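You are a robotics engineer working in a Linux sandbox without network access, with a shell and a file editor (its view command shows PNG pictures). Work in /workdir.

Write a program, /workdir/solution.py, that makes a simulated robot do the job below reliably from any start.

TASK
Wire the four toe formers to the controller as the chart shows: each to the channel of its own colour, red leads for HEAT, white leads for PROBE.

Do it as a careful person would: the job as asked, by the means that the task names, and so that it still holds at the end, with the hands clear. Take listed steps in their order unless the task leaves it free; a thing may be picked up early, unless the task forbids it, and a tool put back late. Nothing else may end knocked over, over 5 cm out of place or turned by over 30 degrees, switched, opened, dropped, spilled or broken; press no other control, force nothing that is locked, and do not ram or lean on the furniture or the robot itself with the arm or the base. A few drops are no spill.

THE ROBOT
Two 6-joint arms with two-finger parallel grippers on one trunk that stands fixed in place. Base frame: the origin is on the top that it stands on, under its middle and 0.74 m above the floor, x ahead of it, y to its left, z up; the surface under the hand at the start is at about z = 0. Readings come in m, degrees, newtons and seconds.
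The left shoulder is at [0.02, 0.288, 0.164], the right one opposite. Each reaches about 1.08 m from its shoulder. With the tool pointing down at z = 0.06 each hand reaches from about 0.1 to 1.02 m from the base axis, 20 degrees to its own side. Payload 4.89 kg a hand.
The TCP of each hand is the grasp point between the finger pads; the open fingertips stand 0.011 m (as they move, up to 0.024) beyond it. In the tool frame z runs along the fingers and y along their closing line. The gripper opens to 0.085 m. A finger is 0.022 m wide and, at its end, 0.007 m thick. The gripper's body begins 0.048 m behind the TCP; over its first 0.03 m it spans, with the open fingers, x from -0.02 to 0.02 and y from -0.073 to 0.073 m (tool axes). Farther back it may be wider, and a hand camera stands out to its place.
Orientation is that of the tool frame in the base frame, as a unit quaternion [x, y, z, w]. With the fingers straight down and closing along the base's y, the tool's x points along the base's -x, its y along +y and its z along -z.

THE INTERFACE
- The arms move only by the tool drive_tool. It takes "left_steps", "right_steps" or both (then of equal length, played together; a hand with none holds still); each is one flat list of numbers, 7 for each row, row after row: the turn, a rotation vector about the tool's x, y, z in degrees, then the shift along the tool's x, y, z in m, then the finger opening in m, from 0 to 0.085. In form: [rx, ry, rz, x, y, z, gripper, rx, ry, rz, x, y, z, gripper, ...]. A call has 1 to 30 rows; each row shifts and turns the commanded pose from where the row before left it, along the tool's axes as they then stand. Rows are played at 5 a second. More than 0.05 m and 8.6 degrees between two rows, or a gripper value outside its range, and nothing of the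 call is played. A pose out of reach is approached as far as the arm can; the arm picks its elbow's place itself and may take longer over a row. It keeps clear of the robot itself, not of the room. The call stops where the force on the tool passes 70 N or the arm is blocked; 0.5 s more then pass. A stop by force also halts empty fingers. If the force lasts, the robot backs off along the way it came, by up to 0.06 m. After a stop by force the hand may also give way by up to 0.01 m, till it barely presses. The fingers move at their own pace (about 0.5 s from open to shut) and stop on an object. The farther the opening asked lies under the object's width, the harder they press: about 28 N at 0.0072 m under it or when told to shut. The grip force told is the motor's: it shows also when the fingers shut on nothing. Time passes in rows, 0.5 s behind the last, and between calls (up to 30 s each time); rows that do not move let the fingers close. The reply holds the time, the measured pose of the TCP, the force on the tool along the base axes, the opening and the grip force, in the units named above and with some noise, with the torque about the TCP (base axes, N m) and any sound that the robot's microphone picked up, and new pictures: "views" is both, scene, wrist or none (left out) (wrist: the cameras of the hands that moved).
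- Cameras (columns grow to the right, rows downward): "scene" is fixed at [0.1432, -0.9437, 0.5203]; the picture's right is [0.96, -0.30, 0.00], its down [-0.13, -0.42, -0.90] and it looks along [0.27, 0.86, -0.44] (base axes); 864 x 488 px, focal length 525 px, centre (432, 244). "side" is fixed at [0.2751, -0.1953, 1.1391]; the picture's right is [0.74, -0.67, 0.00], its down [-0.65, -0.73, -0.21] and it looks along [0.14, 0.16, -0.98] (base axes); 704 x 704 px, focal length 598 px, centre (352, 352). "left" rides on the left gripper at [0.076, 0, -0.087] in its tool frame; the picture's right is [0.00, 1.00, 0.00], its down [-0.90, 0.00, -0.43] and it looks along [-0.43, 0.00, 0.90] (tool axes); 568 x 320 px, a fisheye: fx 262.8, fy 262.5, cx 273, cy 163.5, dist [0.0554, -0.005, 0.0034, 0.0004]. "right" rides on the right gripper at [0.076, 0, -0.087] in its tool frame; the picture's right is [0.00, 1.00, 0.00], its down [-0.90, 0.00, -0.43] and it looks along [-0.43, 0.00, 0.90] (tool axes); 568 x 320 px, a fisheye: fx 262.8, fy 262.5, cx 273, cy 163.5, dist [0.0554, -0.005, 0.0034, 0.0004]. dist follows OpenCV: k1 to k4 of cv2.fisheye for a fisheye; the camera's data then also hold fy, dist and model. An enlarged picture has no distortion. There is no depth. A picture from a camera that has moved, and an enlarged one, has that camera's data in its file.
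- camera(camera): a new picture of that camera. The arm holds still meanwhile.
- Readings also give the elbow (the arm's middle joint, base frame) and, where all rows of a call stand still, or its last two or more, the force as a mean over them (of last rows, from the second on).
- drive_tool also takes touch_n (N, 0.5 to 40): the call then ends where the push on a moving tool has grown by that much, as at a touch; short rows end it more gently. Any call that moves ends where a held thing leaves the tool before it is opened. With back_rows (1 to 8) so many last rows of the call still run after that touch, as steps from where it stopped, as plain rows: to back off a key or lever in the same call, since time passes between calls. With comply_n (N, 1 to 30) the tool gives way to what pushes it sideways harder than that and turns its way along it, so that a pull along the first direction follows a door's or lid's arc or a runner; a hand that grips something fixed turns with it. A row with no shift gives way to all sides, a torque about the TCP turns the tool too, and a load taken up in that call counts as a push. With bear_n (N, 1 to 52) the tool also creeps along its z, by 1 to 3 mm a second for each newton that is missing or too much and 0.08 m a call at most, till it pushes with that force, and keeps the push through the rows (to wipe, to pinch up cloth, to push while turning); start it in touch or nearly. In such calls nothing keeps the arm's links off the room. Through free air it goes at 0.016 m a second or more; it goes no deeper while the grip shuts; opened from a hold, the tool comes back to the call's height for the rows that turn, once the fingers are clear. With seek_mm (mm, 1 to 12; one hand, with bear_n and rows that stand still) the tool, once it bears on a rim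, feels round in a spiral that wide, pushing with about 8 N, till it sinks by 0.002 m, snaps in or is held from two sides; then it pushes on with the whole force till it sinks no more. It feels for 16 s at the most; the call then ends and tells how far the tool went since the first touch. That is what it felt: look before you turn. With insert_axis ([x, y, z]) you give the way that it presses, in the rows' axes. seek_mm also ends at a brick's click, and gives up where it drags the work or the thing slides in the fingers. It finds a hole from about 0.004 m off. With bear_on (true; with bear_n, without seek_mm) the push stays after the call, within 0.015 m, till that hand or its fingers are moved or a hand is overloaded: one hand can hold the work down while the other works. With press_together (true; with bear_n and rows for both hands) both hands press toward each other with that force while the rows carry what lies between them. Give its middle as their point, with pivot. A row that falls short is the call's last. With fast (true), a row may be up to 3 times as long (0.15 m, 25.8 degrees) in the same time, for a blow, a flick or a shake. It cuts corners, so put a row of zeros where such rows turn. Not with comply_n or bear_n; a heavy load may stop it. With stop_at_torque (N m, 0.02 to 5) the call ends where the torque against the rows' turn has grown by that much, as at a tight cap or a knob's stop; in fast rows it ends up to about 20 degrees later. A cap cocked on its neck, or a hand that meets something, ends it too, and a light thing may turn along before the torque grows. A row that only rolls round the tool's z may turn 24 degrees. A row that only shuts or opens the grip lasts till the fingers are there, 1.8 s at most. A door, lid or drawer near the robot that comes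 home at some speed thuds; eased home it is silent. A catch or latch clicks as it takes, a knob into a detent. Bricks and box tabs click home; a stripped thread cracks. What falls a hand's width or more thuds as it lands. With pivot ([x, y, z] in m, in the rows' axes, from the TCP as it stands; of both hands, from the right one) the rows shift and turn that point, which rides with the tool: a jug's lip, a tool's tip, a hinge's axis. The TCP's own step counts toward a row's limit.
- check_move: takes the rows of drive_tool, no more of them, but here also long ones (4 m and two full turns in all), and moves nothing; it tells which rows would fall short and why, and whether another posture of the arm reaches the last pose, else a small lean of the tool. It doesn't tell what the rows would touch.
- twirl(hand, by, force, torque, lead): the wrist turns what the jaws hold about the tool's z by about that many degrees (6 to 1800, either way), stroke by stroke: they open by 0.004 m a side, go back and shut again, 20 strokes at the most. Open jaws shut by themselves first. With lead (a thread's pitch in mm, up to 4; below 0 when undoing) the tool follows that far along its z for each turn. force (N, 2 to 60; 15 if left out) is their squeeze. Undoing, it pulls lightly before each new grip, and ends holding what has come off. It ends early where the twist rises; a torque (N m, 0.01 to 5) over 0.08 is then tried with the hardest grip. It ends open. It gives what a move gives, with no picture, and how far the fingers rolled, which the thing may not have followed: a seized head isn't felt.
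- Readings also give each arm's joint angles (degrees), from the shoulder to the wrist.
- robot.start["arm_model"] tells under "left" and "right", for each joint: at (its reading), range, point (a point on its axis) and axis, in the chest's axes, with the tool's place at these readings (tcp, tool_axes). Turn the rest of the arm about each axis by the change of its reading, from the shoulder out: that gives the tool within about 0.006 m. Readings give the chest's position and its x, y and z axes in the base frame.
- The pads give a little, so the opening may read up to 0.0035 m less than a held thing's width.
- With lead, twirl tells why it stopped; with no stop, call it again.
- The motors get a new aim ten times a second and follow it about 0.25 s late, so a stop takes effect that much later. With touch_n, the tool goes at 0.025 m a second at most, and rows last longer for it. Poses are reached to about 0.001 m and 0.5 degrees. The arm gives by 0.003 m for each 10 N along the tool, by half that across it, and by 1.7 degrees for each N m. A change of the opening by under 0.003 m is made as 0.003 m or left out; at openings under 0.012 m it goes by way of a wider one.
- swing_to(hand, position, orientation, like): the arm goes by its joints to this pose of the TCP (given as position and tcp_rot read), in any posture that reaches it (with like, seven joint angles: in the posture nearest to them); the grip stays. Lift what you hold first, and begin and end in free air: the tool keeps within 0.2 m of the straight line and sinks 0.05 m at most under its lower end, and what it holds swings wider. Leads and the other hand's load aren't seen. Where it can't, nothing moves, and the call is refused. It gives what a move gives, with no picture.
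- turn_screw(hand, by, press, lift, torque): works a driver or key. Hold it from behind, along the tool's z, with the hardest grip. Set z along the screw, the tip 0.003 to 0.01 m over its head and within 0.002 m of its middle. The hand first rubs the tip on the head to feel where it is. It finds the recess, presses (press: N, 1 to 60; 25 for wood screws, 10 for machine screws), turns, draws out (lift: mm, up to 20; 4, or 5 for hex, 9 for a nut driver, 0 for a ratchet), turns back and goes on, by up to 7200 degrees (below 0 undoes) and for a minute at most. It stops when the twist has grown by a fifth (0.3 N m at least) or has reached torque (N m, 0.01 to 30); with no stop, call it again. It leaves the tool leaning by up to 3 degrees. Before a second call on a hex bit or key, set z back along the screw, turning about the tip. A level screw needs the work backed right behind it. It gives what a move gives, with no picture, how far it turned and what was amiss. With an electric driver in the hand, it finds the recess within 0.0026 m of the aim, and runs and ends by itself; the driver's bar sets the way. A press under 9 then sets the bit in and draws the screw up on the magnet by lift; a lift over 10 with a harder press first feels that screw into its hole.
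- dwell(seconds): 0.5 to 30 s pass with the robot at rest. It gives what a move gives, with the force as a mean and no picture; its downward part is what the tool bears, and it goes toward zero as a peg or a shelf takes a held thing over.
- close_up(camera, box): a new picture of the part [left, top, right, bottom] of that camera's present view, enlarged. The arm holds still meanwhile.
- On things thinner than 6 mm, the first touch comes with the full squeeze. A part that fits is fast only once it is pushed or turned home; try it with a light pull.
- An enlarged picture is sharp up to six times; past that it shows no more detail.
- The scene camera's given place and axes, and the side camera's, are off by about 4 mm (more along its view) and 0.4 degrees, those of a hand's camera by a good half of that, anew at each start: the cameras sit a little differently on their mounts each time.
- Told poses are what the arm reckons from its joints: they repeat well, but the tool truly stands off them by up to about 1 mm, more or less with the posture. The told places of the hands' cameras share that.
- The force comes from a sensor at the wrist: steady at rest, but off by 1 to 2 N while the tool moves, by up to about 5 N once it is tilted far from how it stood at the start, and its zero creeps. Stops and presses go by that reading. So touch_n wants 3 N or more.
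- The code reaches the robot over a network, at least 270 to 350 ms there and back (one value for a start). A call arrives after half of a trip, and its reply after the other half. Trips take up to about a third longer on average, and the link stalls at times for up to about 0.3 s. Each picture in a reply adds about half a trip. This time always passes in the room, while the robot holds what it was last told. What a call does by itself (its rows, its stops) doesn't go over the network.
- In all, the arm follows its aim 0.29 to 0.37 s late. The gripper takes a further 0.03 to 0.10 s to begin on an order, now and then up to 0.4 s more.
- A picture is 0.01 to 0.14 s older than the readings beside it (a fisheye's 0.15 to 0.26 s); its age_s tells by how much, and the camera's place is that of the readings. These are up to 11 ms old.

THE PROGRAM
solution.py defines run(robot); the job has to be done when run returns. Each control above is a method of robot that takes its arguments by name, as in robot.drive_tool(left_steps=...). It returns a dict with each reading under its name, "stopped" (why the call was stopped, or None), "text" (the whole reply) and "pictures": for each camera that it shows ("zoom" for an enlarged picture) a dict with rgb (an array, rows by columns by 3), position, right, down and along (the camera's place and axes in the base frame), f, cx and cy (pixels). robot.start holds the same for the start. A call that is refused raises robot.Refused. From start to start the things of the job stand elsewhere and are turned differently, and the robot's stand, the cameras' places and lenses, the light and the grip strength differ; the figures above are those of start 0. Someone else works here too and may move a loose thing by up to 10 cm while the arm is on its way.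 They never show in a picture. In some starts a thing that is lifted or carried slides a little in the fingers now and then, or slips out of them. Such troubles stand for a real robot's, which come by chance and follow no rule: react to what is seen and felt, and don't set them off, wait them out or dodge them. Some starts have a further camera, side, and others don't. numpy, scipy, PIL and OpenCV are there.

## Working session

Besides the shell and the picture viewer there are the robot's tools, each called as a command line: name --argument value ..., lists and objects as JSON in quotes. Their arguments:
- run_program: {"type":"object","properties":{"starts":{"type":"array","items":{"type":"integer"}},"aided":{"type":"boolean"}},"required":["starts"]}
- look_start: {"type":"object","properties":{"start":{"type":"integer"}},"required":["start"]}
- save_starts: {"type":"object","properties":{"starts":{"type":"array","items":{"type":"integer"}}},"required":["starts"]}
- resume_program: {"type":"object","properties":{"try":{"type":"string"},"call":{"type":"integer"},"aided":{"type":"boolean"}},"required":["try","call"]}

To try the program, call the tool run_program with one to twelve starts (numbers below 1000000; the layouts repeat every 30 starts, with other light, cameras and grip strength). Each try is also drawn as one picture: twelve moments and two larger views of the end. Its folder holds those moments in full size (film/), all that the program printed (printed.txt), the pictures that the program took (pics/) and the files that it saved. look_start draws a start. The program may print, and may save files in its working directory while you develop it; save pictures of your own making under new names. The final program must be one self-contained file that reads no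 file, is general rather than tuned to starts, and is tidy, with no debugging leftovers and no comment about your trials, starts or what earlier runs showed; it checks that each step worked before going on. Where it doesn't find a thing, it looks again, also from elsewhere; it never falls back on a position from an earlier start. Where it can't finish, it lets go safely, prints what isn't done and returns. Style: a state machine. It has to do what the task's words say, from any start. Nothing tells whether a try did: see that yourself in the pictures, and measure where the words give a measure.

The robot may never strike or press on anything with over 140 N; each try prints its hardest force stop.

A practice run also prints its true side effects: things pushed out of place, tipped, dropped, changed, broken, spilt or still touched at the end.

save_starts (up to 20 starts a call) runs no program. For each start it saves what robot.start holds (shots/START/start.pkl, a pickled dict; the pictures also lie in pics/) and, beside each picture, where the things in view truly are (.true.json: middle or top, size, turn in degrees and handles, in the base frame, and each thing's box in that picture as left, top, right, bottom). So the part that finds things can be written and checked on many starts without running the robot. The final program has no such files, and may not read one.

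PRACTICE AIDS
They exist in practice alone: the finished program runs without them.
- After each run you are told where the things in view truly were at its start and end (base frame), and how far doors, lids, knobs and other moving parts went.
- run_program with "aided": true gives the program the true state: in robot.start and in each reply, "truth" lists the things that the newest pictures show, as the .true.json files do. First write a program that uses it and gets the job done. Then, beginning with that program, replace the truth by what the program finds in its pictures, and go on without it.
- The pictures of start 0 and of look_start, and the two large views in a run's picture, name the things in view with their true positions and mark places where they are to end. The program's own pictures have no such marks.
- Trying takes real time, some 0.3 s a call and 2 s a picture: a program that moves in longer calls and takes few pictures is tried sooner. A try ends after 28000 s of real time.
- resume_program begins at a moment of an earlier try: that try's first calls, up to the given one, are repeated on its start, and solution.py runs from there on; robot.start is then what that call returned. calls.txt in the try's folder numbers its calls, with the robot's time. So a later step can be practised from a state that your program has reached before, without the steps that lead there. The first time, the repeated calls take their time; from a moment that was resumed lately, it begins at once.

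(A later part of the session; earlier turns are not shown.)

```bash
cd /workdir; cat src/a_head.py; cat src/h_job.py
```

```text
"""Wires four toe formers to the controller channels of their own colours.

Red leads join the HEAT sockets, white leads the PROBE sockets. The hand cameras find
the sockets, the plugs and the run of each lead; a state machine then takes the plugs
one by one from the bench to their sockets. Lengths are in m, angles in degrees.
"""
import itertools
from contextlib import suppress
from dataclasses import astuple, dataclass
from enum import Enum, auto
from functools import cached_property

import cv2
import numpy as np
from scipy.ndimage import map_coordinates
from scipy.spatial.transform import Rotation

UP = np.array([0.0, 0.0, 1.0])
FORMERS = 4
KINDS = ("red", "white")
SOCKET_NAME = {"red": "HEAT", "white": "PROBE"}

# Plugs and leads.
BODY_LENGTH, BODY_WIDTH, PLUG_TOP, BOOT_LENGTH = 0.028, 0.014, 0.014, 0.010
PIN_LENGTH = {"red": 0.010, "white": 0.014}
CABLE_LENGTH = 0.33
SINGLE_COST = 10.0      # of leaving a plug without a mate, in the units of Bench.trace
UNTRACED_COST = 23.0    # of pairing two plugs whose cable cannot be followed all the way

# Controller and formers.
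SOCKET_HEIGHT, SOCKET_PITCH, SEAT_DEPTH = 0.035, 0.030, 0.002
HOLE_RADIUS = {"red": 0.0030, "white": 0.0020}

# Gripper: the pads' size, and how far they reach past the TCP when nearly shut.
PAD_HALF_WIDTH, PAD_THICKNESS, PAD_LENGTH, PAD_REACH = 0.011, 0.007, 0.037, 0.0236

# What the opening reads while the fingers hold a cable, a plug by its faces, or one that may be rolled onto its edge.
CABLE_WIDTHS, FACE_WIDTHS, ROLLED_WIDTHS = (0.001, 0.004), (0.0125, 0.0155), (0.0125, 0.0205)

# Handling. Heights are those of the fingertips.
WORK_TILT = 12.0        # keeps the gripper's body off the controller while a plug goes in
LEAST_TILT = 5.0        # does so too if the plug is held far back, and reaches nearer to the arm's base
BENCH_HEIGHT = 0.0022   # just clear of the bench
CABLE_HEIGHT = 0.0057   # just clear of a cable that lies on it
PLUG_HEIGHT = 0.0164    # just clear of a plug that lies on it
CARRY_HEIGHT = 0.065    # a carried plug passes over those already plugged in
FREE_HEIGHT = 0.21      # above the formers, and beyond the reach of any finished lead
HOIST_HEIGHT = 0.44     # a lead that is held by one plug hangs free of everything
PUSHES = ((30.0, 2.0), (34.0, 7.0), (34.0, -2.0), (34.0, 3.0))      # force, and how far the plug is pitched up
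CROSS_REACH = 0.20      # how far a raised hand can go past the middle before it meets the parked arm
WIDEST_HEADING = 110.0  # to either side, the hand can turn this far anywhere
CLOSE_EYE, SURVEY_EYE = 0.337, 0.505

# Planning. Places are given as (depth, across) from the middle of the row of sockets.
LAY_BY = {1: (-0.085, -0.20), -1: (0.075, -0.59)}   # where each arm lays the first lead aside; later ones lie to its left
WORK_AREA = (-0.03, 0.29)   # from and to how far outward the bench must be bare while a side is wired
WORK_DEPTH = -0.25          # and how far in front of the sockets
LAY_LENGTH = 0.20           # how far the hand travels while it lays a hanging lead out
MAX_TROUBLES = 5            # with one plug, before it is left where it is
MAX_SETBACKS = 14           # with one link, before the other work goes first


# ---------------------------------------------------------------- the job

class State(Enum):
    CALIBRATE = auto()      # find where the hand cameras truly sit
    FIND_SOCKETS = auto()   # find the sockets and pair them by colour
    SURVEY = auto()         # find the plugs and which of them share a lead
    CHOOSE = auto()         # pick the next plug and where it goes
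    INSPECT = auto()        # look at that plug from close by and plan the grasp
    PINCH = auto()          # plan a grasp of its cable instead
    TAKE = auto()
    HOIST = auto()          # lift the whole lead off the bench
    LAY_ASIDE = auto()      # lay the hanging lead out of the way
    BRING = auto()          # lay the hanging lead out in front of its sockets
    CARRY = auto()          # take the second plug of a lead to its socket
    INSERT = auto()
    PUT_DOWN = auto()       # lay a plug that is badly held back on the bench
    VERIFY = auto()         # see that every socket of this side holds its plug
    FINISH = auto()


class Wiring:
    """The state machine. Each state is a method that returns the next state."""

    # The arms work in turns, each on its own side. The first turn only makes room for the left arm's lay-by.
    TURNS = (-1, 1, -1, 1, -1)

    def __init__(self, robot):
        self.arms = {1: Arm(robot, "left"), -1: Arm(robot, "right")}
        self.row, self.links = None, []
        self.bench, self.loose = None, []
        self.turn, self.setbacks, self.fruitless_looks = 0, 0, 0
        self.laid_aside = dict.fromkeys(KINDS, 0)
        self.tried = []         # the plugs that were tried in vain since one was last taken
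        self.step, self.grasp, self.hold = None, None, None

    def run(self):
        state = State.CALIBRATE
        while state is not None:
            state = getattr(self, state.name.lower())()

    @property
    def side(self):
        return self.TURNS[self.turn]

    @property
    def arm(self):
        return self.arms[self.side]

    def outward(self, point):
        return self.side * self.row.across(point)

    def sockets(self):
        return [socket for link in self.links for socket in link.sockets]

    def open_links(self):
        return [link for link in self.links if link.side == self.side and link.free and not link.postponed]

    def setback(self, what):
        print(f"A {self.step.plug.kind} plug {what}.")
        self.setbacks += 1

    # ------------------------------------------------------------ looking

    def calibrate(self):
        for side, arm in self.arms.items():
            for x, y, z in ((0.33, 0.17, 0.12), (0.33, 0.10, 0.16), (0.36, 0.22, 0.22)):
                arm.move(Pose(np.array([x, side * y, z])), opening=0.03, rest=2)
                if arm.calibrate():
                    break
            self.park(arm)
        return State.FIND_SOCKETS

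    def find_sockets(self):
        ports = []
        for x, y in ((0.36, 0.17), (0.33, 0.30), (0.40, 0.10), (0.30, 0.20)):
            for side, arm in self.arms.items():
                arm.move(Pose(np.array([x, side * y, 0.21]), tilt=20.0), opening=0.085, rest=2)
                ports = merge_ports(ports + find_ports(arm.look(
                    [(x + 0.13, side * y + shift, SOCKET_HEIGHT) for shift in (-0.27, 0.27)])))
                self.park(arm)
            pairs = pair_by_colour(ports)
            if pairs:
                self.row = Row(ports)
                self.links = make_links(self.row, pairs)
                return State.SURVEY
        return State.FINISH

    def park(self, arm):
        """Takes an arm up and out of the other one's way."""
        arm.travel(Pose(np.array([0.55, arm.side * 0.58 - 0.08, 0.55])))

    def viewpoints(self):
        """Where the camera looks from, one after another while something is not found."""
        middle = 0.215 * self.side - 0.065
        depth, across = LAY_BY[self.side]
        return [(-0.175, middle), (depth / 2 - 0.13, across + 0.11),
                (-0.15, middle + 0.15), (-0.20, middle - 0.12), (-0.24, middle)]

    def view_bench(self, depth, across):
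        """Maps a part of the bench, and notes which of its plugs still sit in their sockets."""
        eye = self.row.point(depth, across, 0.0)
        self.arm.travel(self.arm.camera_over(eye, SURVEY_EYE), 0.085)
        corners = np.array([(-0.21, 0, 0), (0.27, 0, 0), (0, -0.21, 0), (0, 0.21, 0)])
        pictures = [self.arm.look(eye + [0, shift, 0] + corners) for shift in (-0.19 * self.side, 0.19 * self.side)]
        self.bench = Bench(pictures, eye - [0.22, 0.40, 0], eye + [0.31, 0.40, 0], 0.001, self.row)
        for socket in self.sockets():
            if socket.pushed_home and abs(socket.place[1] - eye[1]) < 0.28:
                socket.filled = self.bench.shows_seated(socket.plug())

    def loose_plugs(self, bench, kind):
        seated = [bench.flatten(socket.plug().centre) for socket in self.sockets() if socket.filled and socket.kind == kind]
        return [plug for plug in bench.find_plugs(kind)
                if all(gap(plug.centre, place) > (0.016 if plug.score > 0.65 else 0.028) for place in seated)]

    def survey(self):
        if not self.open_links():
            return State.VERIFY
        self.view_bench(*self.viewpoints()[self.fruitless_looks])
        self.loose = []
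        for kind in KINDS:
            plugs = self.loose_plugs(self.bench, kind)[:9]
            for plug in plugs:
                plug.troubles = max((old.troubles for old in self.tried
                                     if old.kind == kind and gap(old.centre, plug.centre) < 0.03), default=0)
            seated = [socket.plug() for link in self.links if link.kind == kind and link.free
                      for socket in link.sockets if socket.filled]
            find_mates(self.bench, plugs + [Plug(kind, self.bench.flatten(plug.centre), plug.yaw) for plug in seated])
            self.loose += [plug for plug in plugs if plug.mate or plug.score > 0.6]
        return State.CHOOSE

    def verify(self):
        if self.turn > 0:
            self.view_bench(-0.175, 0.17 * self.side)
            if self.open_links():
                return State.SURVEY
        self.park(self.arm)
        if self.turn + 1 == len(self.TURNS) or not any(link.free for link in self.links):
            return State.FINISH
        self.turn, self.setbacks, self.fruitless_looks, self.tried = self.turn + 1, 0, 0, []
        for link in self.links:
            link.postponed = False
        return State.SURVEY

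    # ------------------------------------------------------------ planning

    def choose(self):
        links = sorted(self.open_links(), key=lambda link: len(link.free))
        if not links:
            return State.VERIFY
        if self.turn == 0:
            steps = self.clearing_steps()
        else:
            steps = self.second_steps(links[0]) if len(links[0].free) == 1 else self.first_steps(links)
        steps = [step for step in steps if step.plug.troubles < MAX_TROUBLES]
        if steps and self.setbacks < MAX_SETBACKS:
            self.step, self.fruitless_looks = min(steps, key=lambda step: self.difficulty(step.plug)), 0
            return State.INSPECT
        if self.turn == 0:
            return State.VERIFY
        self.fruitless_looks += 1
        if steps or self.fruitless_looks == len(self.viewpoints()):
            links[0].postponed, self.setbacks, self.fruitless_looks = True, 0, 0
        return State.SURVEY

    def may_hang_on(self, plug, link):
        """Whether a loose plug may be the other end of the lead that is plugged into one socket of a link."""
        seated = [socket.place for socket in link.sockets if socket.filled]
        if len(seated) != 1 or plug.kind != link.kind:
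            return False
        if plug.mate:
            return plug.mate not in self.loose and gap(plug.mate.centre, seated[0]) < 0.03
        return gap(plug.centre, seated[0]) < CABLE_LENGTH and self.outward(plug.centre) > WORK_AREA[0] - 0.04

    def free_plugs(self):
        """The loose plugs within this arm's range whose leads are loose as well."""
        return [plug for plug in self.loose if self.outward(plug.centre) > -0.28 and plug.troubles < MAX_TROUBLES
                and not any(self.may_hang_on(plug, link) for link in self.links)]

    def leads_in_the_way(self):
        """The loose leads with a plug in the work area, or where a finished lead will hang."""
        plugs = self.free_plugs()
        return {frozenset({plug, plug.mate} & set(plugs)) for plug in plugs
                if (WORK_AREA[0] < self.outward(plug.centre) < WORK_AREA[1] and self.row.depth(plug.centre) > WORK_DEPTH)
                or any(link.clearance(plug.centre[None])[0] < 0.03 for link in self.open_links())}

    def clearing_steps(self):
        """Ways to lay aside a lead that is in the way, if this side will need it."""
        def outward(lead):
            return np.mean([self.outward(plug.centre) for plug in lead])

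        steps = []
        for kind in KINDS:
            leads = [lead for lead in self.leads_in_the_way() if outward(lead) > 0 and next(iter(lead)).kind == kind]
            needed = max(0, FORMERS // 2 - self.laid_aside[kind])
            steps += [Step(plug) for lead in sorted(leads, key=outward, reverse=True)[:needed] for plug in lead]
        return steps

    def first_steps(self, links):
        """Ways to begin a link. The wide ones go first, since their cables hang close to the housings."""
        due = {link.kind: link for link in links if link.width > links[0].width - 0.05}
        in_the_way = self.leads_in_the_way()
        if not in_the_way:
            return [Step(plug, due[plug.kind]) for plug in self.free_plugs() if plug.kind in due]
        return [Step(plug, due.get(plug.kind) if len(in_the_way) == 1 else None) for lead in in_the_way for plug in lead]

    def second_steps(self, link):
        plugs = [plug for plug in self.loose if self.may_hang_on(plug, link)]
        return [Step(plug, link) for plug in [plug for plug in plugs if plug.mate] or plugs]

    def difficulty(self, plug):
        """What speaks against taking a plug next. A lead is best held by its outer plug: then its cable needs no twist."""
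        crowding = self.bench.crowding(self.bench.clutter(plug), plug, -0.004, 0.020)
        nearness = nearest_reach(WORK_TILT) - gap(plug.centre, self.arm.base)
        return (2.5 * plug.troubles + 2.0 * ramp(crowding - 10, 60) + 2.0 * ramp(nearness, 0.08)
                + 3.0 * ramp(abs(plug.yaw) - 80, 40) + 1.0 * (self.side * plug.curl < 0) + 0.7 * self.bench.is_overlain(plug)
                + 2.0 * (plug.score < 0.65) + abs(self.outward(plug.centre)))

    def free_spot(self, depth, across, shifts, turn):
        """A spot for the held plug, shifted little from a given place, with room round it and no plugs under its cable."""
        row, bench, (ahead, left) = self.row, self.bench, heading_axes(self.row.yaw + turn)
        spots = row.point(*lattice(depth + span(-0.04, 0.02, 0.01), across + shifts).T, 0.0)
        body = spots[:, None] + span(-0.03, 0.02, 0.01)[:, None] * ahead
        room = bench.value(bench.clearance(bench.clutter(self.step.plug)), body).min(1)
        cost = 4.0 * ramp(0.05 - room, 0.045) + 4.0 * gap(spots, row.point(depth, across, 0.0))
        cost += 4.0 * ramp(nearest_reach(WORK_TILT) - gap(spots, self.arm.base), 0.02)
        cost += 4.0 * ramp(0.37 - gap(spots, self.arms[-self.side].base), 0.02)
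        for other in self.loose:
            behind, beside = (spots - other.centre) @ ahead, (spots - other.centre) @ left
            cost += 0.5 * ((0.0 < behind) & (behind < 0.28) & (np.abs(beside) < 0.03))
        return spots[np.argmin(cost)]

    def obstacles(self, plugs):
        """Points on what the hand must not touch: the housings, loose plugs, seated ones and their stiff cable ends."""
        seated = [socket.plug().outline(0.024) for socket in self.sockets() if socket.filled]
        return np.concatenate([self.row.roof()] + seated + [plug.outline() for plug in plugs if plug.score > 0.6])

    def entry_for(self, view, pose, obstacles):
        """Where the shut fingers can come down beside the cables over a pose, to slide in just above the plugs."""
        height = clearing(PLUG_HEIGHT, pose.tilt)
        for spot in view.bare_spots(pose)[:60]:
            entry = Pose(at_height(spot, height), pose.yaw, pose.tilt)
            halfway = entry.shifted(at_height(pose.tip - spot, 0) / 2)
            if not entry.touches(obstacles, 0.0) and not halfway.touches(obstacles, 0.0):
                return entry
        return pose.at_height(height)

    def plan_grasp(self, view, plug, obstacles, retry):
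        """The least crowded grasp of a plug that is in reach and has nothing in the hand's way, if there is one.

        The fingers slide in from the side if a cable crosses the plug, or if one next to it may hang in the air.
        Finished leads do hang like that; a retry assumes the opposite.
        """
        clutter, crossed = view.clutter(plug), view.is_crossed(plug)
        flanked = view.area(clutter, plug, -0.028, 0.042, 0.018) > 12
        hanging = any(link.clearance(plug.centre[None])[0] < 0.03 for link in self.links if not link.free) != retry
        openings = (0.022, 0.019) if flanked else (0.026, 0.022, 0.019)
        crowded = {(along, opening): crossed or view.crowding(clutter, plug, along, opening) > 6
                   for opening in openings for along in (-0.004, -0.001, -0.007)}
        flips = (False, True) if abs(plug.yaw) > 180.0 - WIDEST_HEADING else (False,)
        for flipped, tilt in itertools.product(flips, (WORK_TILT, LEAST_TILT, -4.0, -14.0, -25.0)):
            for along, opening in sorted(crowded, key=crowded.get):
                among_cables = crowded[along, opening]
                height = clearing(CABLE_HEIGHT if among_cables or retry else BENCH_HEIGHT, tilt)
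                pose = Pose(at_height(plug.at(along), height), wrap(plug.yaw + 180.0 * flipped), tilt)
                if (tilt == LEAST_TILT and along > -0.007) or pose.touches(obstacles, opening):
                    continue
                if not self.arm.reaches(pose.at_height(0.12), pose):
                    break
                entry = self.entry_for(view, pose, obstacles) if crossed or (hanging and (flanked or among_cables)) else None
                return Grasp(pose, opening, entry, flipped, FACE_WIDTHS if among_cables else ROLLED_WIDTHS)
        return None

    # ------------------------------------------------------------ handling

    def close_view(self, point, yaw):
        self.arm.rise()
        self.arm.move(self.arm.camera_over(point, CLOSE_EYE, float(np.clip(yaw, -60, 60))), opening=0.026, rest=2)
        picture = self.arm.look(point + lattice([-0.055, 0.055], [-0.055, 0.055], [0]))
        return Bench([picture], point - 0.055, point + 0.055, 0.0005, self.row)

    def inspect(self):
        """A plug that has twice been impossible to take is taken by its cable, provided that it was clearly seen."""
        plug = self.step.plug
        plug.troubles += 1
        self.tried.append(plug)
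        if plug.troubles in (3, 5) and plug.score > 0.6:
            return State.PINCH
        view = self.close_view(plug.centre, plug.yaw)
        found = view.find_again(plug)
        if not found:
            self.setback("is not where it was seen")
            return State.SURVEY
        plug.centre, plug.yaw, plug.score = found.centre, found.yaw, max(plug.score, found.score)
        others = [other for kind in KINDS for other in self.loose_plugs(view, kind) if gap(other.centre, plug.centre) > 0.01]
        others += [other for other in self.loose if gap(other.centre, plug.centre) > 0.04]
        self.grasp = self.plan_grasp(view, plug, self.obstacles(others), retry=plug.troubles == 2)
        if self.grasp:
            return State.TAKE
        plug.troubles = max(plug.troubles, 2)
        return State.CHOOSE

    def pinch(self):
        """The cable is taken away from other things: near its plug, or farther on if that failed or a twin lies there.

        A folded lead can lie with one strand on top of the other. Only the upper one is taken then, so that it unfolds.
        """
        plug = self.step.plug
        self.setback("is hemmed in, so its cable is taken")
        others = [other for other in self.loose if other is not plug]
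        twins = [other for other in others if other.kind == plug.kind and gap(other.centre, plug.centre) < 0.035]
        obstacles = self.obstacles(others)
        cable = np.column_stack([plug.cable, np.zeros(len(plug.cable))])
        clutter = self.bench.clutter(plug) & ~self.bench.stroke(cable[:40], 0.008)
        wanted = cable[16] if twins or plug.troubles > 3 else plug.tail
        places = [Plug(plug.kind, cable[i], yaw_of(cable[i - 3] - cable[i + 3])) for i in range(5, 30)]
        places.sort(key=lambda place: self.bench.crowding(clutter, place, 0.0, 0.016) + 1500 * gap(place.centre, wanted))
        for place, tilt in itertools.product(places, (0.0, WORK_TILT, -15.0, -28.0)):
            flipped = abs(place.yaw) > WIDEST_HEADING
            stacked = any(gap(twin.cable[:40], place.centre).min() < 0.007 for twin in twins)
            tip = at_height(place.centre, clearing(CABLE_HEIGHT if stacked else 0.001, tilt))
            pose = Pose(tip, wrap(place.yaw + 180.0 * flipped), tilt)
            if not pose.touches(obstacles, 0.016) and self.arm.reaches(pose.at_height(0.12), pose):
                view = self.close_view(pose.tip, pose.yaw)
                found = view.find_cable(place)
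                pose = pose.shifted(found.centre - place.centre)
                overhung = not stacked and view.area(view.clutter(found), found, -0.014, 0.014, 0.014) > 30
                self.grasp = Grasp(pose, 0.016, self.entry_for(view, pose, obstacles) if overhung else None, flipped, CABLE_WIDTHS)
                return State.TAKE
        return State.CHOOSE

    def holding(self):
        return self.grasp.widths[0] < self.arm.width < self.grasp.widths[1]

    def take(self):
        arm, plug = self.arm, self.step.plug
        if not (arm.take(self.grasp) and self.holding()):
            self.setback("could not be taken")
            arm.let_go(self.grasp.opening, warily=True)
            return State.SURVEY
        self.tried = []
        centre = at_height(plug.centre, arm.width / 2)
        self.hold = Hold(plug.turn(0.0).inv().apply(arm.tip - centre) * [1, 0, 1], self.grasp.pose.tilt)
        if not self.step.tethered:
            return State.HOIST
        return State.CARRY if self.grasp.fit else State.PUT_DOWN

    def lost(self):
        self.setback("slipped out of the fingers")
        self.arm.let_go(0.022)
        return State.SURVEY

    def hoist(self):
        """Leads that lie on this one slide off it. Where it may be caught on a finished one, the pull is watched."""
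        arm, row, here = self.arm, self.row, self.arm.pose
        cable = np.column_stack([self.step.plug.cable, np.zeros(len(self.step.plug.cable))])
        wary = any(link.clearance(cable).min() < 0.01 for link in self.links if not link.free)
        lifted = here.at_height(0.05)
        top = Pose(arm.overhead(row.point(min(row.depth(here.tip), -0.16), row.across(here.tip), 0.0)), row.yaw, max(here.tilt, 0.0))
        options = {"stride": 0.006, "touch_n": 5.0} if wary else {"stride": 0.025}
        free = arm.move(lifted, *arm.skirt(lifted, top), rest=2, **options)
        if not self.holding():
            return self.lost()
        if not free and arm.tip[2] < HOIST_HEIGHT - 0.05:
            self.setback("is caught with its lead")
            self.tried.append(self.step.plug)
            arm.move(lifted, stride=0.025, rest=0)
            return self.set_down(lifted)
        if not self.step.link:
            return State.LAY_ASIDE
        return State.BRING if self.grasp.fit else State.PUT_DOWN

    def heading(self, turn):
        """The hand's heading that turns the held plug so far from straight ahead, or as near to that as it can."""
        return self.row.yaw + (-np.sign(turn) * WIDEST_HEADING if self.grasp.flipped else turn)

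    def lay_out(self, start, end, turn=0.0):
        """Takes the hanging lead over `start` and lays it out from there to `end`. Only a flipped plug is turned."""
        arm = self.arm
        yaw = self.heading(turn) if self.grasp.flipped else self.row.yaw
        way = laying_way(arm.overhead(start), end, yaw, min(arm.pose.tilt, WORK_TILT))
        arm.move(*arm.skirt(arm.pose, way[0]), stride=0.03, rest=4)
        if not arm.move(*way[1:], stride=0.02, rest=0):
            arm.move(way[-1], stride=0.02, rest=0)

    def set_down(self, pose):
        """Lowers what is held at a pose till it lies on something, and lets it go."""
        arm = self.arm
        arm.move(pose.at_height(0.035), rest=0)
        arm.move(arm.pose.at_height(self.grasp.pose.tip[2]), stride=0.004, touch_n=3.0)
        arm.let_go(max(0.022, arm.width + 0.006))
        return State.SURVEY

    def lay_aside(self):
        """The plug is set down turned the way that its cable's curl would swing it, so that it stays at its spot."""
        turn = -np.copysign(30.0, self.step.plug.curl)
        spot = self.free_spot(*LAY_BY[self.side], span(0.0, 0.18, 0.01), turn)
        self.lay_out(spot - LAY_LENGTH * self.row.ahead, spot, turn)
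        if not self.holding():
            return self.lost()
        self.laid_aside[self.step.plug.kind] += 1
        self.setbacks += 1
        return self.set_down(Pose(spot, self.heading(turn), self.arm.pose.tilt))

    def bring(self):
        """The held plug is for the former; its mate comes to lie in front of the controller."""
        across = self.row.across(self.step.socket.place)
        self.lay_out(self.row.point(-0.105, across - self.side * LAY_LENGTH, 0.0), self.row.point(-0.10, across, 0.0))
        return State.INSERT

    def way_to(self, goal):
        """The poses that lift the held plug, back it off the housings and bring the hand over a goal."""
        lifted = self.arm.pose.at_height(CARRY_HEIGHT)
        clear = Pose(lifted.tip - max(0.0, self.row.depth(lifted.tip) + 0.08) * self.row.ahead, lifted.yaw, goal.tilt)
        return [lifted, clear, *self.arm.skirt(clear, goal.at_height(CARRY_HEIGHT))]

    def carry(self):
        goal = Pose(self.row.point(-0.11, self.row.across(self.step.socket.place), 0.0), self.row.yaw, self.grasp.pose.tilt)
        self.arm.move(*self.way_to(goal), stride=0.025, rest=0)
        return State.INSERT

    def insert(self):
        arm, step, socket = self.arm, self.step, self.step.socket
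        for force, pitch in PUSHES:
            if not (self.holding() and self.aim(socket, pitch)):
                break
            if arm.push(self.row.ahead, force, 7.0):
                if step.tethered:
                    self.setbacks = 0
                socket.pushed_home = socket.filled = True
                arm.let_go(arm.width + 0.005)
                return State.SURVEY
            arm.move(arm.pose.shifted(-0.025 * self.row.ahead), stride=0.01, rest=0)
        if not self.holding():
            return self.lost()
        self.setback(f"did not snap into its socket of {step.link.name}")
        return State.PUT_DOWN

    def aim(self, socket, pitch):
        """Looks at the socket and at how the plug sits in the fingers, and sets the pin just before the hole."""
        arm, pin = self.arm, PIN_LENGTH[socket.kind]
        waiting = socket.plug(pin + 0.014)
        standoff = self.hold.pose(waiting)
        if not arm.move(standoff.at_height(max(arm.tip[2] - 0.02, standoff.tip[2])), standoff, stride=0.025, rest=2):
            return False
        picture = arm.look([socket.place + 0.016 * UP, socket.place - 0.08 * self.row.ahead])
        place, contrast = find_hole(picture, socket.place, socket.kind, 0.005)
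        if contrast > 0.4:
            socket.place = place
        waiting.centre += arm.tip - standoff.tip
        centre, dip = find_held(picture, waiting)
        hold = Hold(waiting.turn(dip).inv().apply(arm.tip - centre), standoff.tilt - dip)
        return arm.move(hold.pose(socket.plug(pin + 0.006), pitch), stride=0.01, rest=0) and self.holding()

    def put_down(self):
        """The plug is laid on the open bench, pointing away from its mate, to be taken afresh."""
        step = self.step
        across = self.row.across(step.socket.place)
        other = next(self.row.across(socket.place) for socket in step.link.sockets if socket is not step.socket)
        away = np.sign(across - other)
        spot = self.free_spot(-0.16, other + 0.15 * away if step.tethered else across, span(-0.09, 0.09, 0.01), 50.0 * away)
        goal = Pose(spot, self.heading(50.0 * away), max(self.grasp.pose.tilt, 0.0))
        if self.arm.tip[2] > FREE_HEIGHT:
            self.lay_out(spot - LAY_LENGTH * away * self.row.left, spot, away)
        else:
            self.arm.move(*self.way_to(goal), stride=0.025, rest=0)
        if not self.holding():
            return self.lost()
        self.setbacks += 1
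        return self.set_down(goal)

    def finish(self):
        if not self.links:
            print("Not done: the sockets of the four formers and their channels were not found.")
        for link in self.links:
            if link.free:
                print(f"Not done: {link.name}")
        return None


def run(robot):
    Wiring(robot).run()
```

```bash
cd /workdir; cat src/b_geom.py src/f_arm.py src/g_plan.py
```

```text
# ---------------------------------------------------------------- geometry

def heading_axes(yaw):
    """The level unit vectors along and to the left of a heading."""
    c, s = np.cos(np.radians(yaw)), np.sin(np.radians(yaw))
    return np.array([c, s, 0.0]), np.array([-s, c, 0.0])


def yaw_of(vector):
    return float(np.degrees(np.arctan2(vector[1], vector[0])))


def wrap(angle):
    return (angle + 180.0) % 360.0 - 180.0


def at_height(point, z):
    return np.array([point[0], point[1], z])


def gap(a, b):
    """The distance between points as seen from above."""
    return np.linalg.norm(a[..., :2] - b[..., :2], axis=-1)


def outside(point, centre, radius):
    """A point, pushed outward if it lies within an upright cylinder."""
    return point + at_height(point - centre, 0) * max(0.0, radius / gap(point, centre) - 1)


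def ramp(value, full):
    """Rises from 0 to 1 while the value goes from 0 to `full`."""
    return np.clip(value / full, 0, 1)


def lattice(*axes):
    """All combinations of the given coordinates, one point to a row."""
    return np.stack(np.meshgrid(*axes, indexing="ij"), -1).reshape(-1, len(axes))


def span(low, high, step):
    return np.linspace(low, high, int(round((high - low) / step)) + 1)


def tool_rotation(yaw=0.0, tilt=0.0):
    """Fingers down, camera behind them; `tilt` swings the fingertips towards the heading."""
    return Rotation.from_euler("ZY", [yaw, -tilt], degrees=True) * Rotation.from_quat([0, 1, 0, 0])


def sample(image, uv):
    """Values of a one-channel image at (column, row) positions."""
    return map_coordinates(image, [uv[..., 1], uv[..., 0]], order=1, mode="nearest")


def blur(image, sigma):
    return cv2.GaussianBlur(image, (0, 0), sigma)


class Picture:
    """An enlarged (undistorted) picture with its camera."""

    def __init__(self, data, shift=0.0):
        self.rgb = data["rgb"].astype(np.float32) + 4.0
        self.position = np.array(data["position"], float) + shift
        self.axes = np.array([data["right"], data["down"], data["along"]], float)
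        self.focal, self.centre = data["f"], np.array([data["cx"], data["cy"]]) - 0.5

    def project(self, points):
        q = (points - self.position) @ self.axes.T
        return self.centre + self.focal * q[..., :2] / np.maximum(q[..., 2:], 1e-3)

    def warp(self, points):
        """The colours at a grid of points, and which of them lie within the picture."""
        uv = self.project(points).astype(np.float32)
        inside = np.all((uv >= 1) & (uv <= np.array(self.rgb.shape[1::-1]) - 2), axis=-1)
        return cv2.remap(self.rgb, uv[..., 0], uv[..., 1], cv2.INTER_LINEAR,
                         borderMode=cv2.BORDER_REPLICATE), inside


def redness(rgb):
    """About 1 on red plastic and 0 on all other colours here."""
    ratio = np.log(rgb[..., 0] / np.maximum(rgb[..., 1], rgb[..., 2]))
    return np.clip((ratio - 0.25) / 0.5, 0, 1)


# ---------------------------------------------------------------- arms

@dataclass
class Pose:
    """Where the hand is: the point between the fingertips, its heading and its tilt."""
    tip: np.ndarray
    yaw: float = 0.0
    tilt: float = 0.0

    @property
    def rotation(self):
        return tool_rotation(self.yaw, self.tilt)

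    @property
    def tcp(self):
        return self.tip - self.rotation.apply([0, 0, PAD_REACH])

    def shifted(self, shift):
        return Pose(self.tip + shift, self.yaw, self.tilt)

    def at_height(self, z):
        return Pose(at_height(self.tip, z), self.yaw, self.tilt)

    def touches(self, points, opening):
        """Whether the hand would meet any of the points on its way down to this pose."""
        half = opening / 2
        sections = [(0.000, 0.005, 0.012, half + 0.008), (0.005, 0.012, 0.012, half + 0.012),     # from, to (up the
                    (0.012, 0.035, 0.014, half + 0.015), (0.035, 0.060, 0.019, half + 0.034),     # tool), half depth,
                    (0.060, 0.100, 0.022, 0.070), (0.100, 0.300, 0.045, 0.070)]                   # half width
        for lift in (0.0, 0.03, 0.06):
            x, y, z = self.rotation.inv().apply(points - self.tip - lift * UP).T
            hit = (-z > 0.09) & (x > 0) & (x < 0.115) & (np.abs(y) < 0.03)
            for low, high, depth, width in sections:
                hit |= (low < -z) & (-z <= high) & (np.abs(x) < depth) & (np.abs(y) < width)
            if hit.any():
                return True
        return False


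def clearing(height, tilt):
    """The height of the fingertips at which their lowest edge is at the given one."""
    return height + PAD_HALF_WIDTH * np.sin(np.radians(abs(tilt)))


def nearest_reach(tilt):
    """How near to the axis of its base an arm can take a plug that points ahead."""
    return 0.26 + 0.005 * tilt


@dataclass
class Grasp:
    """Where the fingers close. With an entry, they come down shut there and push hanging cables aside on the way."""
    pose: Pose
    opening: float
    entry: Pose = None
    flipped: bool = False       # the hand faces the plug's tail, not its pin
    widths: tuple = ROLLED_WIDTHS

    @property
    def fit(self):
        """Whether a plug held like this can be plugged in."""
        return self.widths != CABLE_WIDTHS and not self.flipped and self.pose.tilt >= LEAST_TILT


@dataclass
class Hold:
    """Where the fingertips are in the frame of the plug that they hold, and how the hand is tilted against it."""
    offset: np.ndarray
    tilt: float

    def pose(self, plug, pitch=0.0):
        """The pose in which the held plug lies as given, or is pitched up about the end of its pin."""
        nose = BODY_LENGTH / 2 + PIN_LENGTH[plug.kind]
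        pitch = max(pitch, LEAST_TILT - self.tilt)
        return Pose(plug.at(nose) + plug.turn(pitch).apply(self.offset - [nose, 0, 0]), plug.yaw, self.tilt + pitch)


class Arm:
    """One arm with its gripper and hand camera. It keeps track of the commanded pose."""

    def __init__(self, robot, name):
        self.robot, self.name, self.reply = robot, name, robot.start
        self.side = 1 if name == "left" else -1
        self.position, self.rotation = self.measured()
        self.opening, self.posture = 0.085, self.reading("joint angles").tolist()
        self.lens = robot.start["pictures"][name]
        self.eye = self.rotation.inv().apply(self.lens["position"] - self.position)
        self.eye_axes = self.rotation.inv().apply([self.lens[axis] for axis in ("right", "down", "along")])
        self.eye_error = np.zeros(3)
        self.base = np.array(robot.start["chest position"]) + robot.start["arm_model"][name]["point"][0]

    def reading(self, key):
        return np.array(self.reply[f"{self.name}_{key}"], float)

    @property
    def pose(self):
        """The commanded pose."""
        along, across = self.rotation.apply([[0, 0, 1], [0, 1, 0]])
        yaw = yaw_of(across) - 90.0
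        tilt = np.degrees(np.arctan2(along @ heading_axes(yaw)[0], -along[2]))
        return Pose(self.position + PAD_REACH * along, wrap(yaw), tilt)

    def measured(self):
        return self.reading("position"), Rotation.from_quat(self.reading("tcp_rot"))

    @property
    def tip(self):
        position, rotation = self.measured()
        return position + rotation.apply([0, 0, PAD_REACH])

    @property
    def width(self):
        return float(self.reading("grip_width"))

    def rows(self, poses, stride, turn=8.0):
        """The rows that lead through the poses in straight lines."""
        rows, position, rotation = [], self.position, self.rotation
        for pose in poses:
            shift, spin = pose.tcp - position, (rotation.inv() * pose.rotation).as_rotvec()
            count = int(max(1, np.ceil(np.linalg.norm(shift) / stride), np.ceil(np.degrees(np.linalg.norm(spin)) / turn)))
            for _ in range(count):
                rows.append([*np.degrees(spin / count), *rotation.inv().apply(shift / count), self.opening])
                rotation = rotation * Rotation.from_rotvec(spin / count)
            position = pose.tcp
        return rows

    def still(self, count):
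        return [[0, 0, 0, 0, 0, 0, self.opening]] * count

    def steps(self, rows):
        return {f"{self.name}_steps": [float(value) for row in rows for value in row]}

    def drive(self, rows, **options):
        """Plays rows; tells whether they all ran."""
        for first in range(0, len(rows), 30):
            self.reply = self.robot.drive_tool(**self.steps(rows[first:first + 30]), views="none", **options)
            if self.reply["stopped"]:
                self.position, self.rotation = self.measured()
                return False
        return True

    def move(self, *poses, opening=None, stride=0.045, rest=1, **options):
        """Goes through the poses; tells whether the last one was reached."""
        if opening is not None:
            self.opening = opening
        if not self.drive(self.rows(poses, stride) + self.still(rest), **options):
            return False
        self.position, self.rotation = poses[-1].tcp, poses[-1].rotation
        position, rotation = self.measured()
        if np.linalg.norm(position - self.position) > 0.005 or (rotation.inv() * self.rotation).magnitude() > 0.05:
            self.position, self.rotation = position, rotation
            return False
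        return True

    def reaches(self, *poses):
        return "fall short" not in self.robot.check_move(**self.steps(self.rows(poses, 0.3, 60.0)))["text"]

    def grip(self, opening):
        self.opening = opening
        self.drive(self.still(2))

    def take(self, grasp):
        """Brings the fingers down to a grasp and shuts them; tells whether nothing was in their way."""
        pose, entry = grasp.pose, grasp.entry
        if entry:
            free = (self.move(entry.at_height(0.12), entry.at_height(0.042), opening=0.0, rest=0)
                    and self.move(entry, pose.at_height(entry.tip[2]), stride=0.005, rest=0, touch_n=7.0))
            self.grip(grasp.opening)
        else:
            free = self.move(pose.at_height(0.12), pose.at_height(0.024), opening=grasp.opening, rest=0)
        unloaded = self.reading("contact_force")[2]
        if free and not self.move(pose, stride=0.004, rest=2, touch_n=5.0):
            self.move(self.pose.shifted(0.001 * UP), rest=2)
        if not free or self.tip[2] > pose.tip[2] + 0.0045 or self.reading("contact_force")[2] > unloaded + 2.0:
            return False
        return self.shut(grasp)

    def shut(self, grasp):
        """Among cables the fingers shut on a plug step by step: a cable trapped beside it must not be squeezed."""
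        if grasp.widths == FACE_WIDTHS:
            for opening in np.arange(FACE_WIDTHS[1], grasp.opening - 0.003, 0.0032)[::-1]:
                self.grip(opening)
                if self.width > opening + 0.0008 or self.reading("grip_force") > 2.5:
                    return False
        self.grip(0.0)
        return True

    def let_go(self, opening, warily=False):
        """Opens a little and lifts off; warily, it rises so slowly that a cable round the fingers slides off them."""
        self.grip(opening)
        self.move(self.pose.shifted(0.03 * UP), stride=0.015, rest=0)
        for _ in range(5 * warily):
            if self.move(self.pose.at_height(FREE_HEIGHT), stride=0.006, rest=0, touch_n=5.0):
                break

    def rise(self):
        """Goes straight up out of the cables, with the fingers as they are."""
        if self.pose.tip[2] < FREE_HEIGHT - 0.01:
            self.move(self.pose.at_height(FREE_HEIGHT), stride=0.03, rest=0)

    def travel(self, pose, opening=None):
        """Takes the empty hand up and on to a pose high above the bench; by its joints if the straight way is barred."""
        self.rise()
        if self.move(pose, opening=opening, rest=2):
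            return
        with suppress(self.robot.Refused):
            self.reply = self.robot.swing_to(hand=self.name, position=pose.tcp.tolist(),
                                             orientation=pose.rotation.as_quat().tolist(), like=self.posture)
        self.position, self.rotation = self.measured()

    def skirt(self, start, end):
        """Poses from one to another that keep out of the ring round the arm's base where it cannot reach."""
        poses = []
        for share in span(0.25, 1.0, 0.25):
            tip, yaw, tilt = (a + share * (b - a) for a, b in zip(astuple(start), astuple(end)))
            poses.append(Pose(outside(tip, self.base, nearest_reach(max(end.tilt, LEAST_TILT))), yaw, tilt))
        return poses

    def overhead(self, point):
        """The place at hoisting height that is nearest to a point and clear of the robot itself."""
        place = np.array([point[0], self.side * max(self.side * point[1], -CROSS_REACH), HOIST_HEIGHT])
        return outside(outside(place, np.zeros(3), 0.22), self.base, nearest_reach(WORK_TILT))

    def push(self, direction, force, search):
        """Presses along a direction and feels round for a hole; tells whether a snap was heard."""
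        axis = [float(value) for value in self.rotation.inv().apply(direction)]
        self.drive(self.still(2), bear_n=force, seek_mm=search, insert_axis=axis)
        self.position, self.rotation = self.measured()
        return "snap" in self.reply["text"]

    def camera_over(self, point, height, yaw=0.0):
        """The upright pose that puts the hand camera straight above a point."""
        offset = tool_rotation(yaw).apply(self.eye - [0, 0, PAD_REACH])
        return Pose(at_height(point, height) - offset, yaw)

    def look(self, points):
        """An enlarged picture that just takes in the given points."""
        position, rotation = self.measured()
        q = (np.array(points, float) - position - rotation.apply(self.eye)) @ rotation.apply(self.eye_axes).T
        flat = q[:, :2] / q[:, 2:]
        middle, half = (flat.min(0) + flat.max(0)) / 2, np.ptp(flat, axis=0).max() / 2
        edges = middle + [[-half, 0], [half, 0]]
        radius = np.linalg.norm(edges, axis=1, keepdims=True)
        angle = np.arctan(radius)
        bent = angle * np.polyval([*self.lens["dist"][::-1], 1.0], angle ** 2)
        pixels = edges / radius * bent * self.lens["f"] + [self.lens["cx"], self.lens["cy"]]
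        height, width = self.lens["rgb"].shape[:2]
        row = int(np.clip(pixels[:, 1].mean(), 6, height - 6))
        box = [int(np.clip(pixels[0, 0], 0, width - 20)), row - 5, int(np.clip(pixels[1, 0], 20, width)), row + 5]
        reply = self.robot.close_up(camera=self.name, box=box)
        return Picture(reply["pictures"]["zoom"], rotation.apply(self.eye_error))

    def calibrate(self):
        """Finds where the hand camera truly sits; tells whether the fingers were made out."""
        position, rotation = self.measured()
        self.eye_error = np.zeros(3)
        picture = self.look(position + rotation.apply([[0, -0.035, 0.015], [0, 0.035, 0.015]]))
        error, contrast = camera_offset(picture, position, rotation, self.opening)
        if contrast > 0.2:
            self.eye_error = error
        return contrast > 0.2


# ---------------------------------------------------------------- planning

@dataclass(eq=False)
class Socket:
    kind: str
    place: np.ndarray
    yaw: float
    pushed_home: bool = False
    filled: bool = False        # pushed home, and not seen empty since

    def plug(self, short=0.0):
        """A plug in this socket, or so far short of it."""
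        back = BODY_LENGTH / 2 - SEAT_DEPTH + short
        return Plug(self.kind, self.place - back * heading_axes(self.yaw)[0], self.yaw)


@dataclass(eq=False)
class Link:
    """Two sockets that one lead has to join, the former's first."""
    name: str
    kind: str
    sockets: list
    side: int
    postponed: bool = False

    @property
    def free(self):
        return [socket for socket in self.sockets if not socket.filled]

    @property
    def width(self):
        return gap(self.sockets[0].place, self.sockets[1].place)

    @cached_property
    def loop(self):
        """About where the lead will hang once both plugs are in, from right to left."""
        left, right = self.sockets[::self.side]
        a, b = right.plug().tail, left.plug().tail
        t = span(0, 1, 0.02)[:, None]
        ahead = heading_axes(left.yaw)[0]
        curves = [a + (b - a) * t * t * (3 - 2 * t) - ahead * 3 * t * (1 - t) * pull for pull in span(0.05, 0.25, 0.01)]
        curve = min(curves, key=lambda c: abs(gap(c[1:], c[:-1]).sum() - CABLE_LENGTH))
        return np.vstack([np.linspace(right.place, a, 5), curve, np.linspace(b, left.place, 5)])

    def clearance(self, points):
        """How far points lie outside that loop; below zero within it."""
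        ahead, left = heading_axes(self.sockets[0].yaw)
        within = points @ ahead > np.interp(points @ left, self.loop @ left, self.loop @ ahead, np.inf, np.inf)
        return np.where(within, -1, 1) * gap(points[:, None], self.loop).min(1)


def colour_name(colour):
    hue = cv2.cvtColor(colour[None, None].astype(np.float32), cv2.COLOR_RGB2HSV)[0, 0, 0]
    hues = {"yellow": 50, "green": 130, "blue": 220, "purple": 275}
    return min(hues, key=lambda name: abs(wrap(hue - hues[name])))


def make_links(row, pairs):
    links = []
    for pair, kind in itertools.product(pairs, KINDS):
        side = 1 if row.across(pair[0].middle + pair[1].middle - row.middle) > 0 else -1
        places = sorted((port.sockets[kind] for port in pair), key=lambda place: -side * row.across(place))
        links.append(Link(f"{colour_name(pair[0].colour)} {SOCKET_NAME[kind]}", kind,
                          [Socket(kind, place, row.yaw) for place in places], side))
    return sorted(links, key=lambda link: -link.width)


@dataclass
class Step:
    """A plug to be taken, and the link that it is for; without one, its lead is laid aside."""
    plug: Plug
    link: Link = None

    @property
    def socket(self):
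        return self.link.free[0]

    @property
    def tethered(self):
        """Whether the plug's mate already sits in a socket."""
        return self.link is not None and len(self.link.free) == 1


def laying_way(start, end, yaw, tilt):
    """Poses that set the hanging plug of a lead down below `start`, and then lay its cable out towards `end`."""
    shares, heights = (0.0, 0.0, 0.2, 0.5, 0.8, 1.0), (HOIST_HEIGHT, 0.38, 0.31, 0.21, 0.11, CARRY_HEIGHT)
    return [Pose(at_height(start + share * (end - start), z), yaw, tilt) for share, z in zip(shares, heights)]
```

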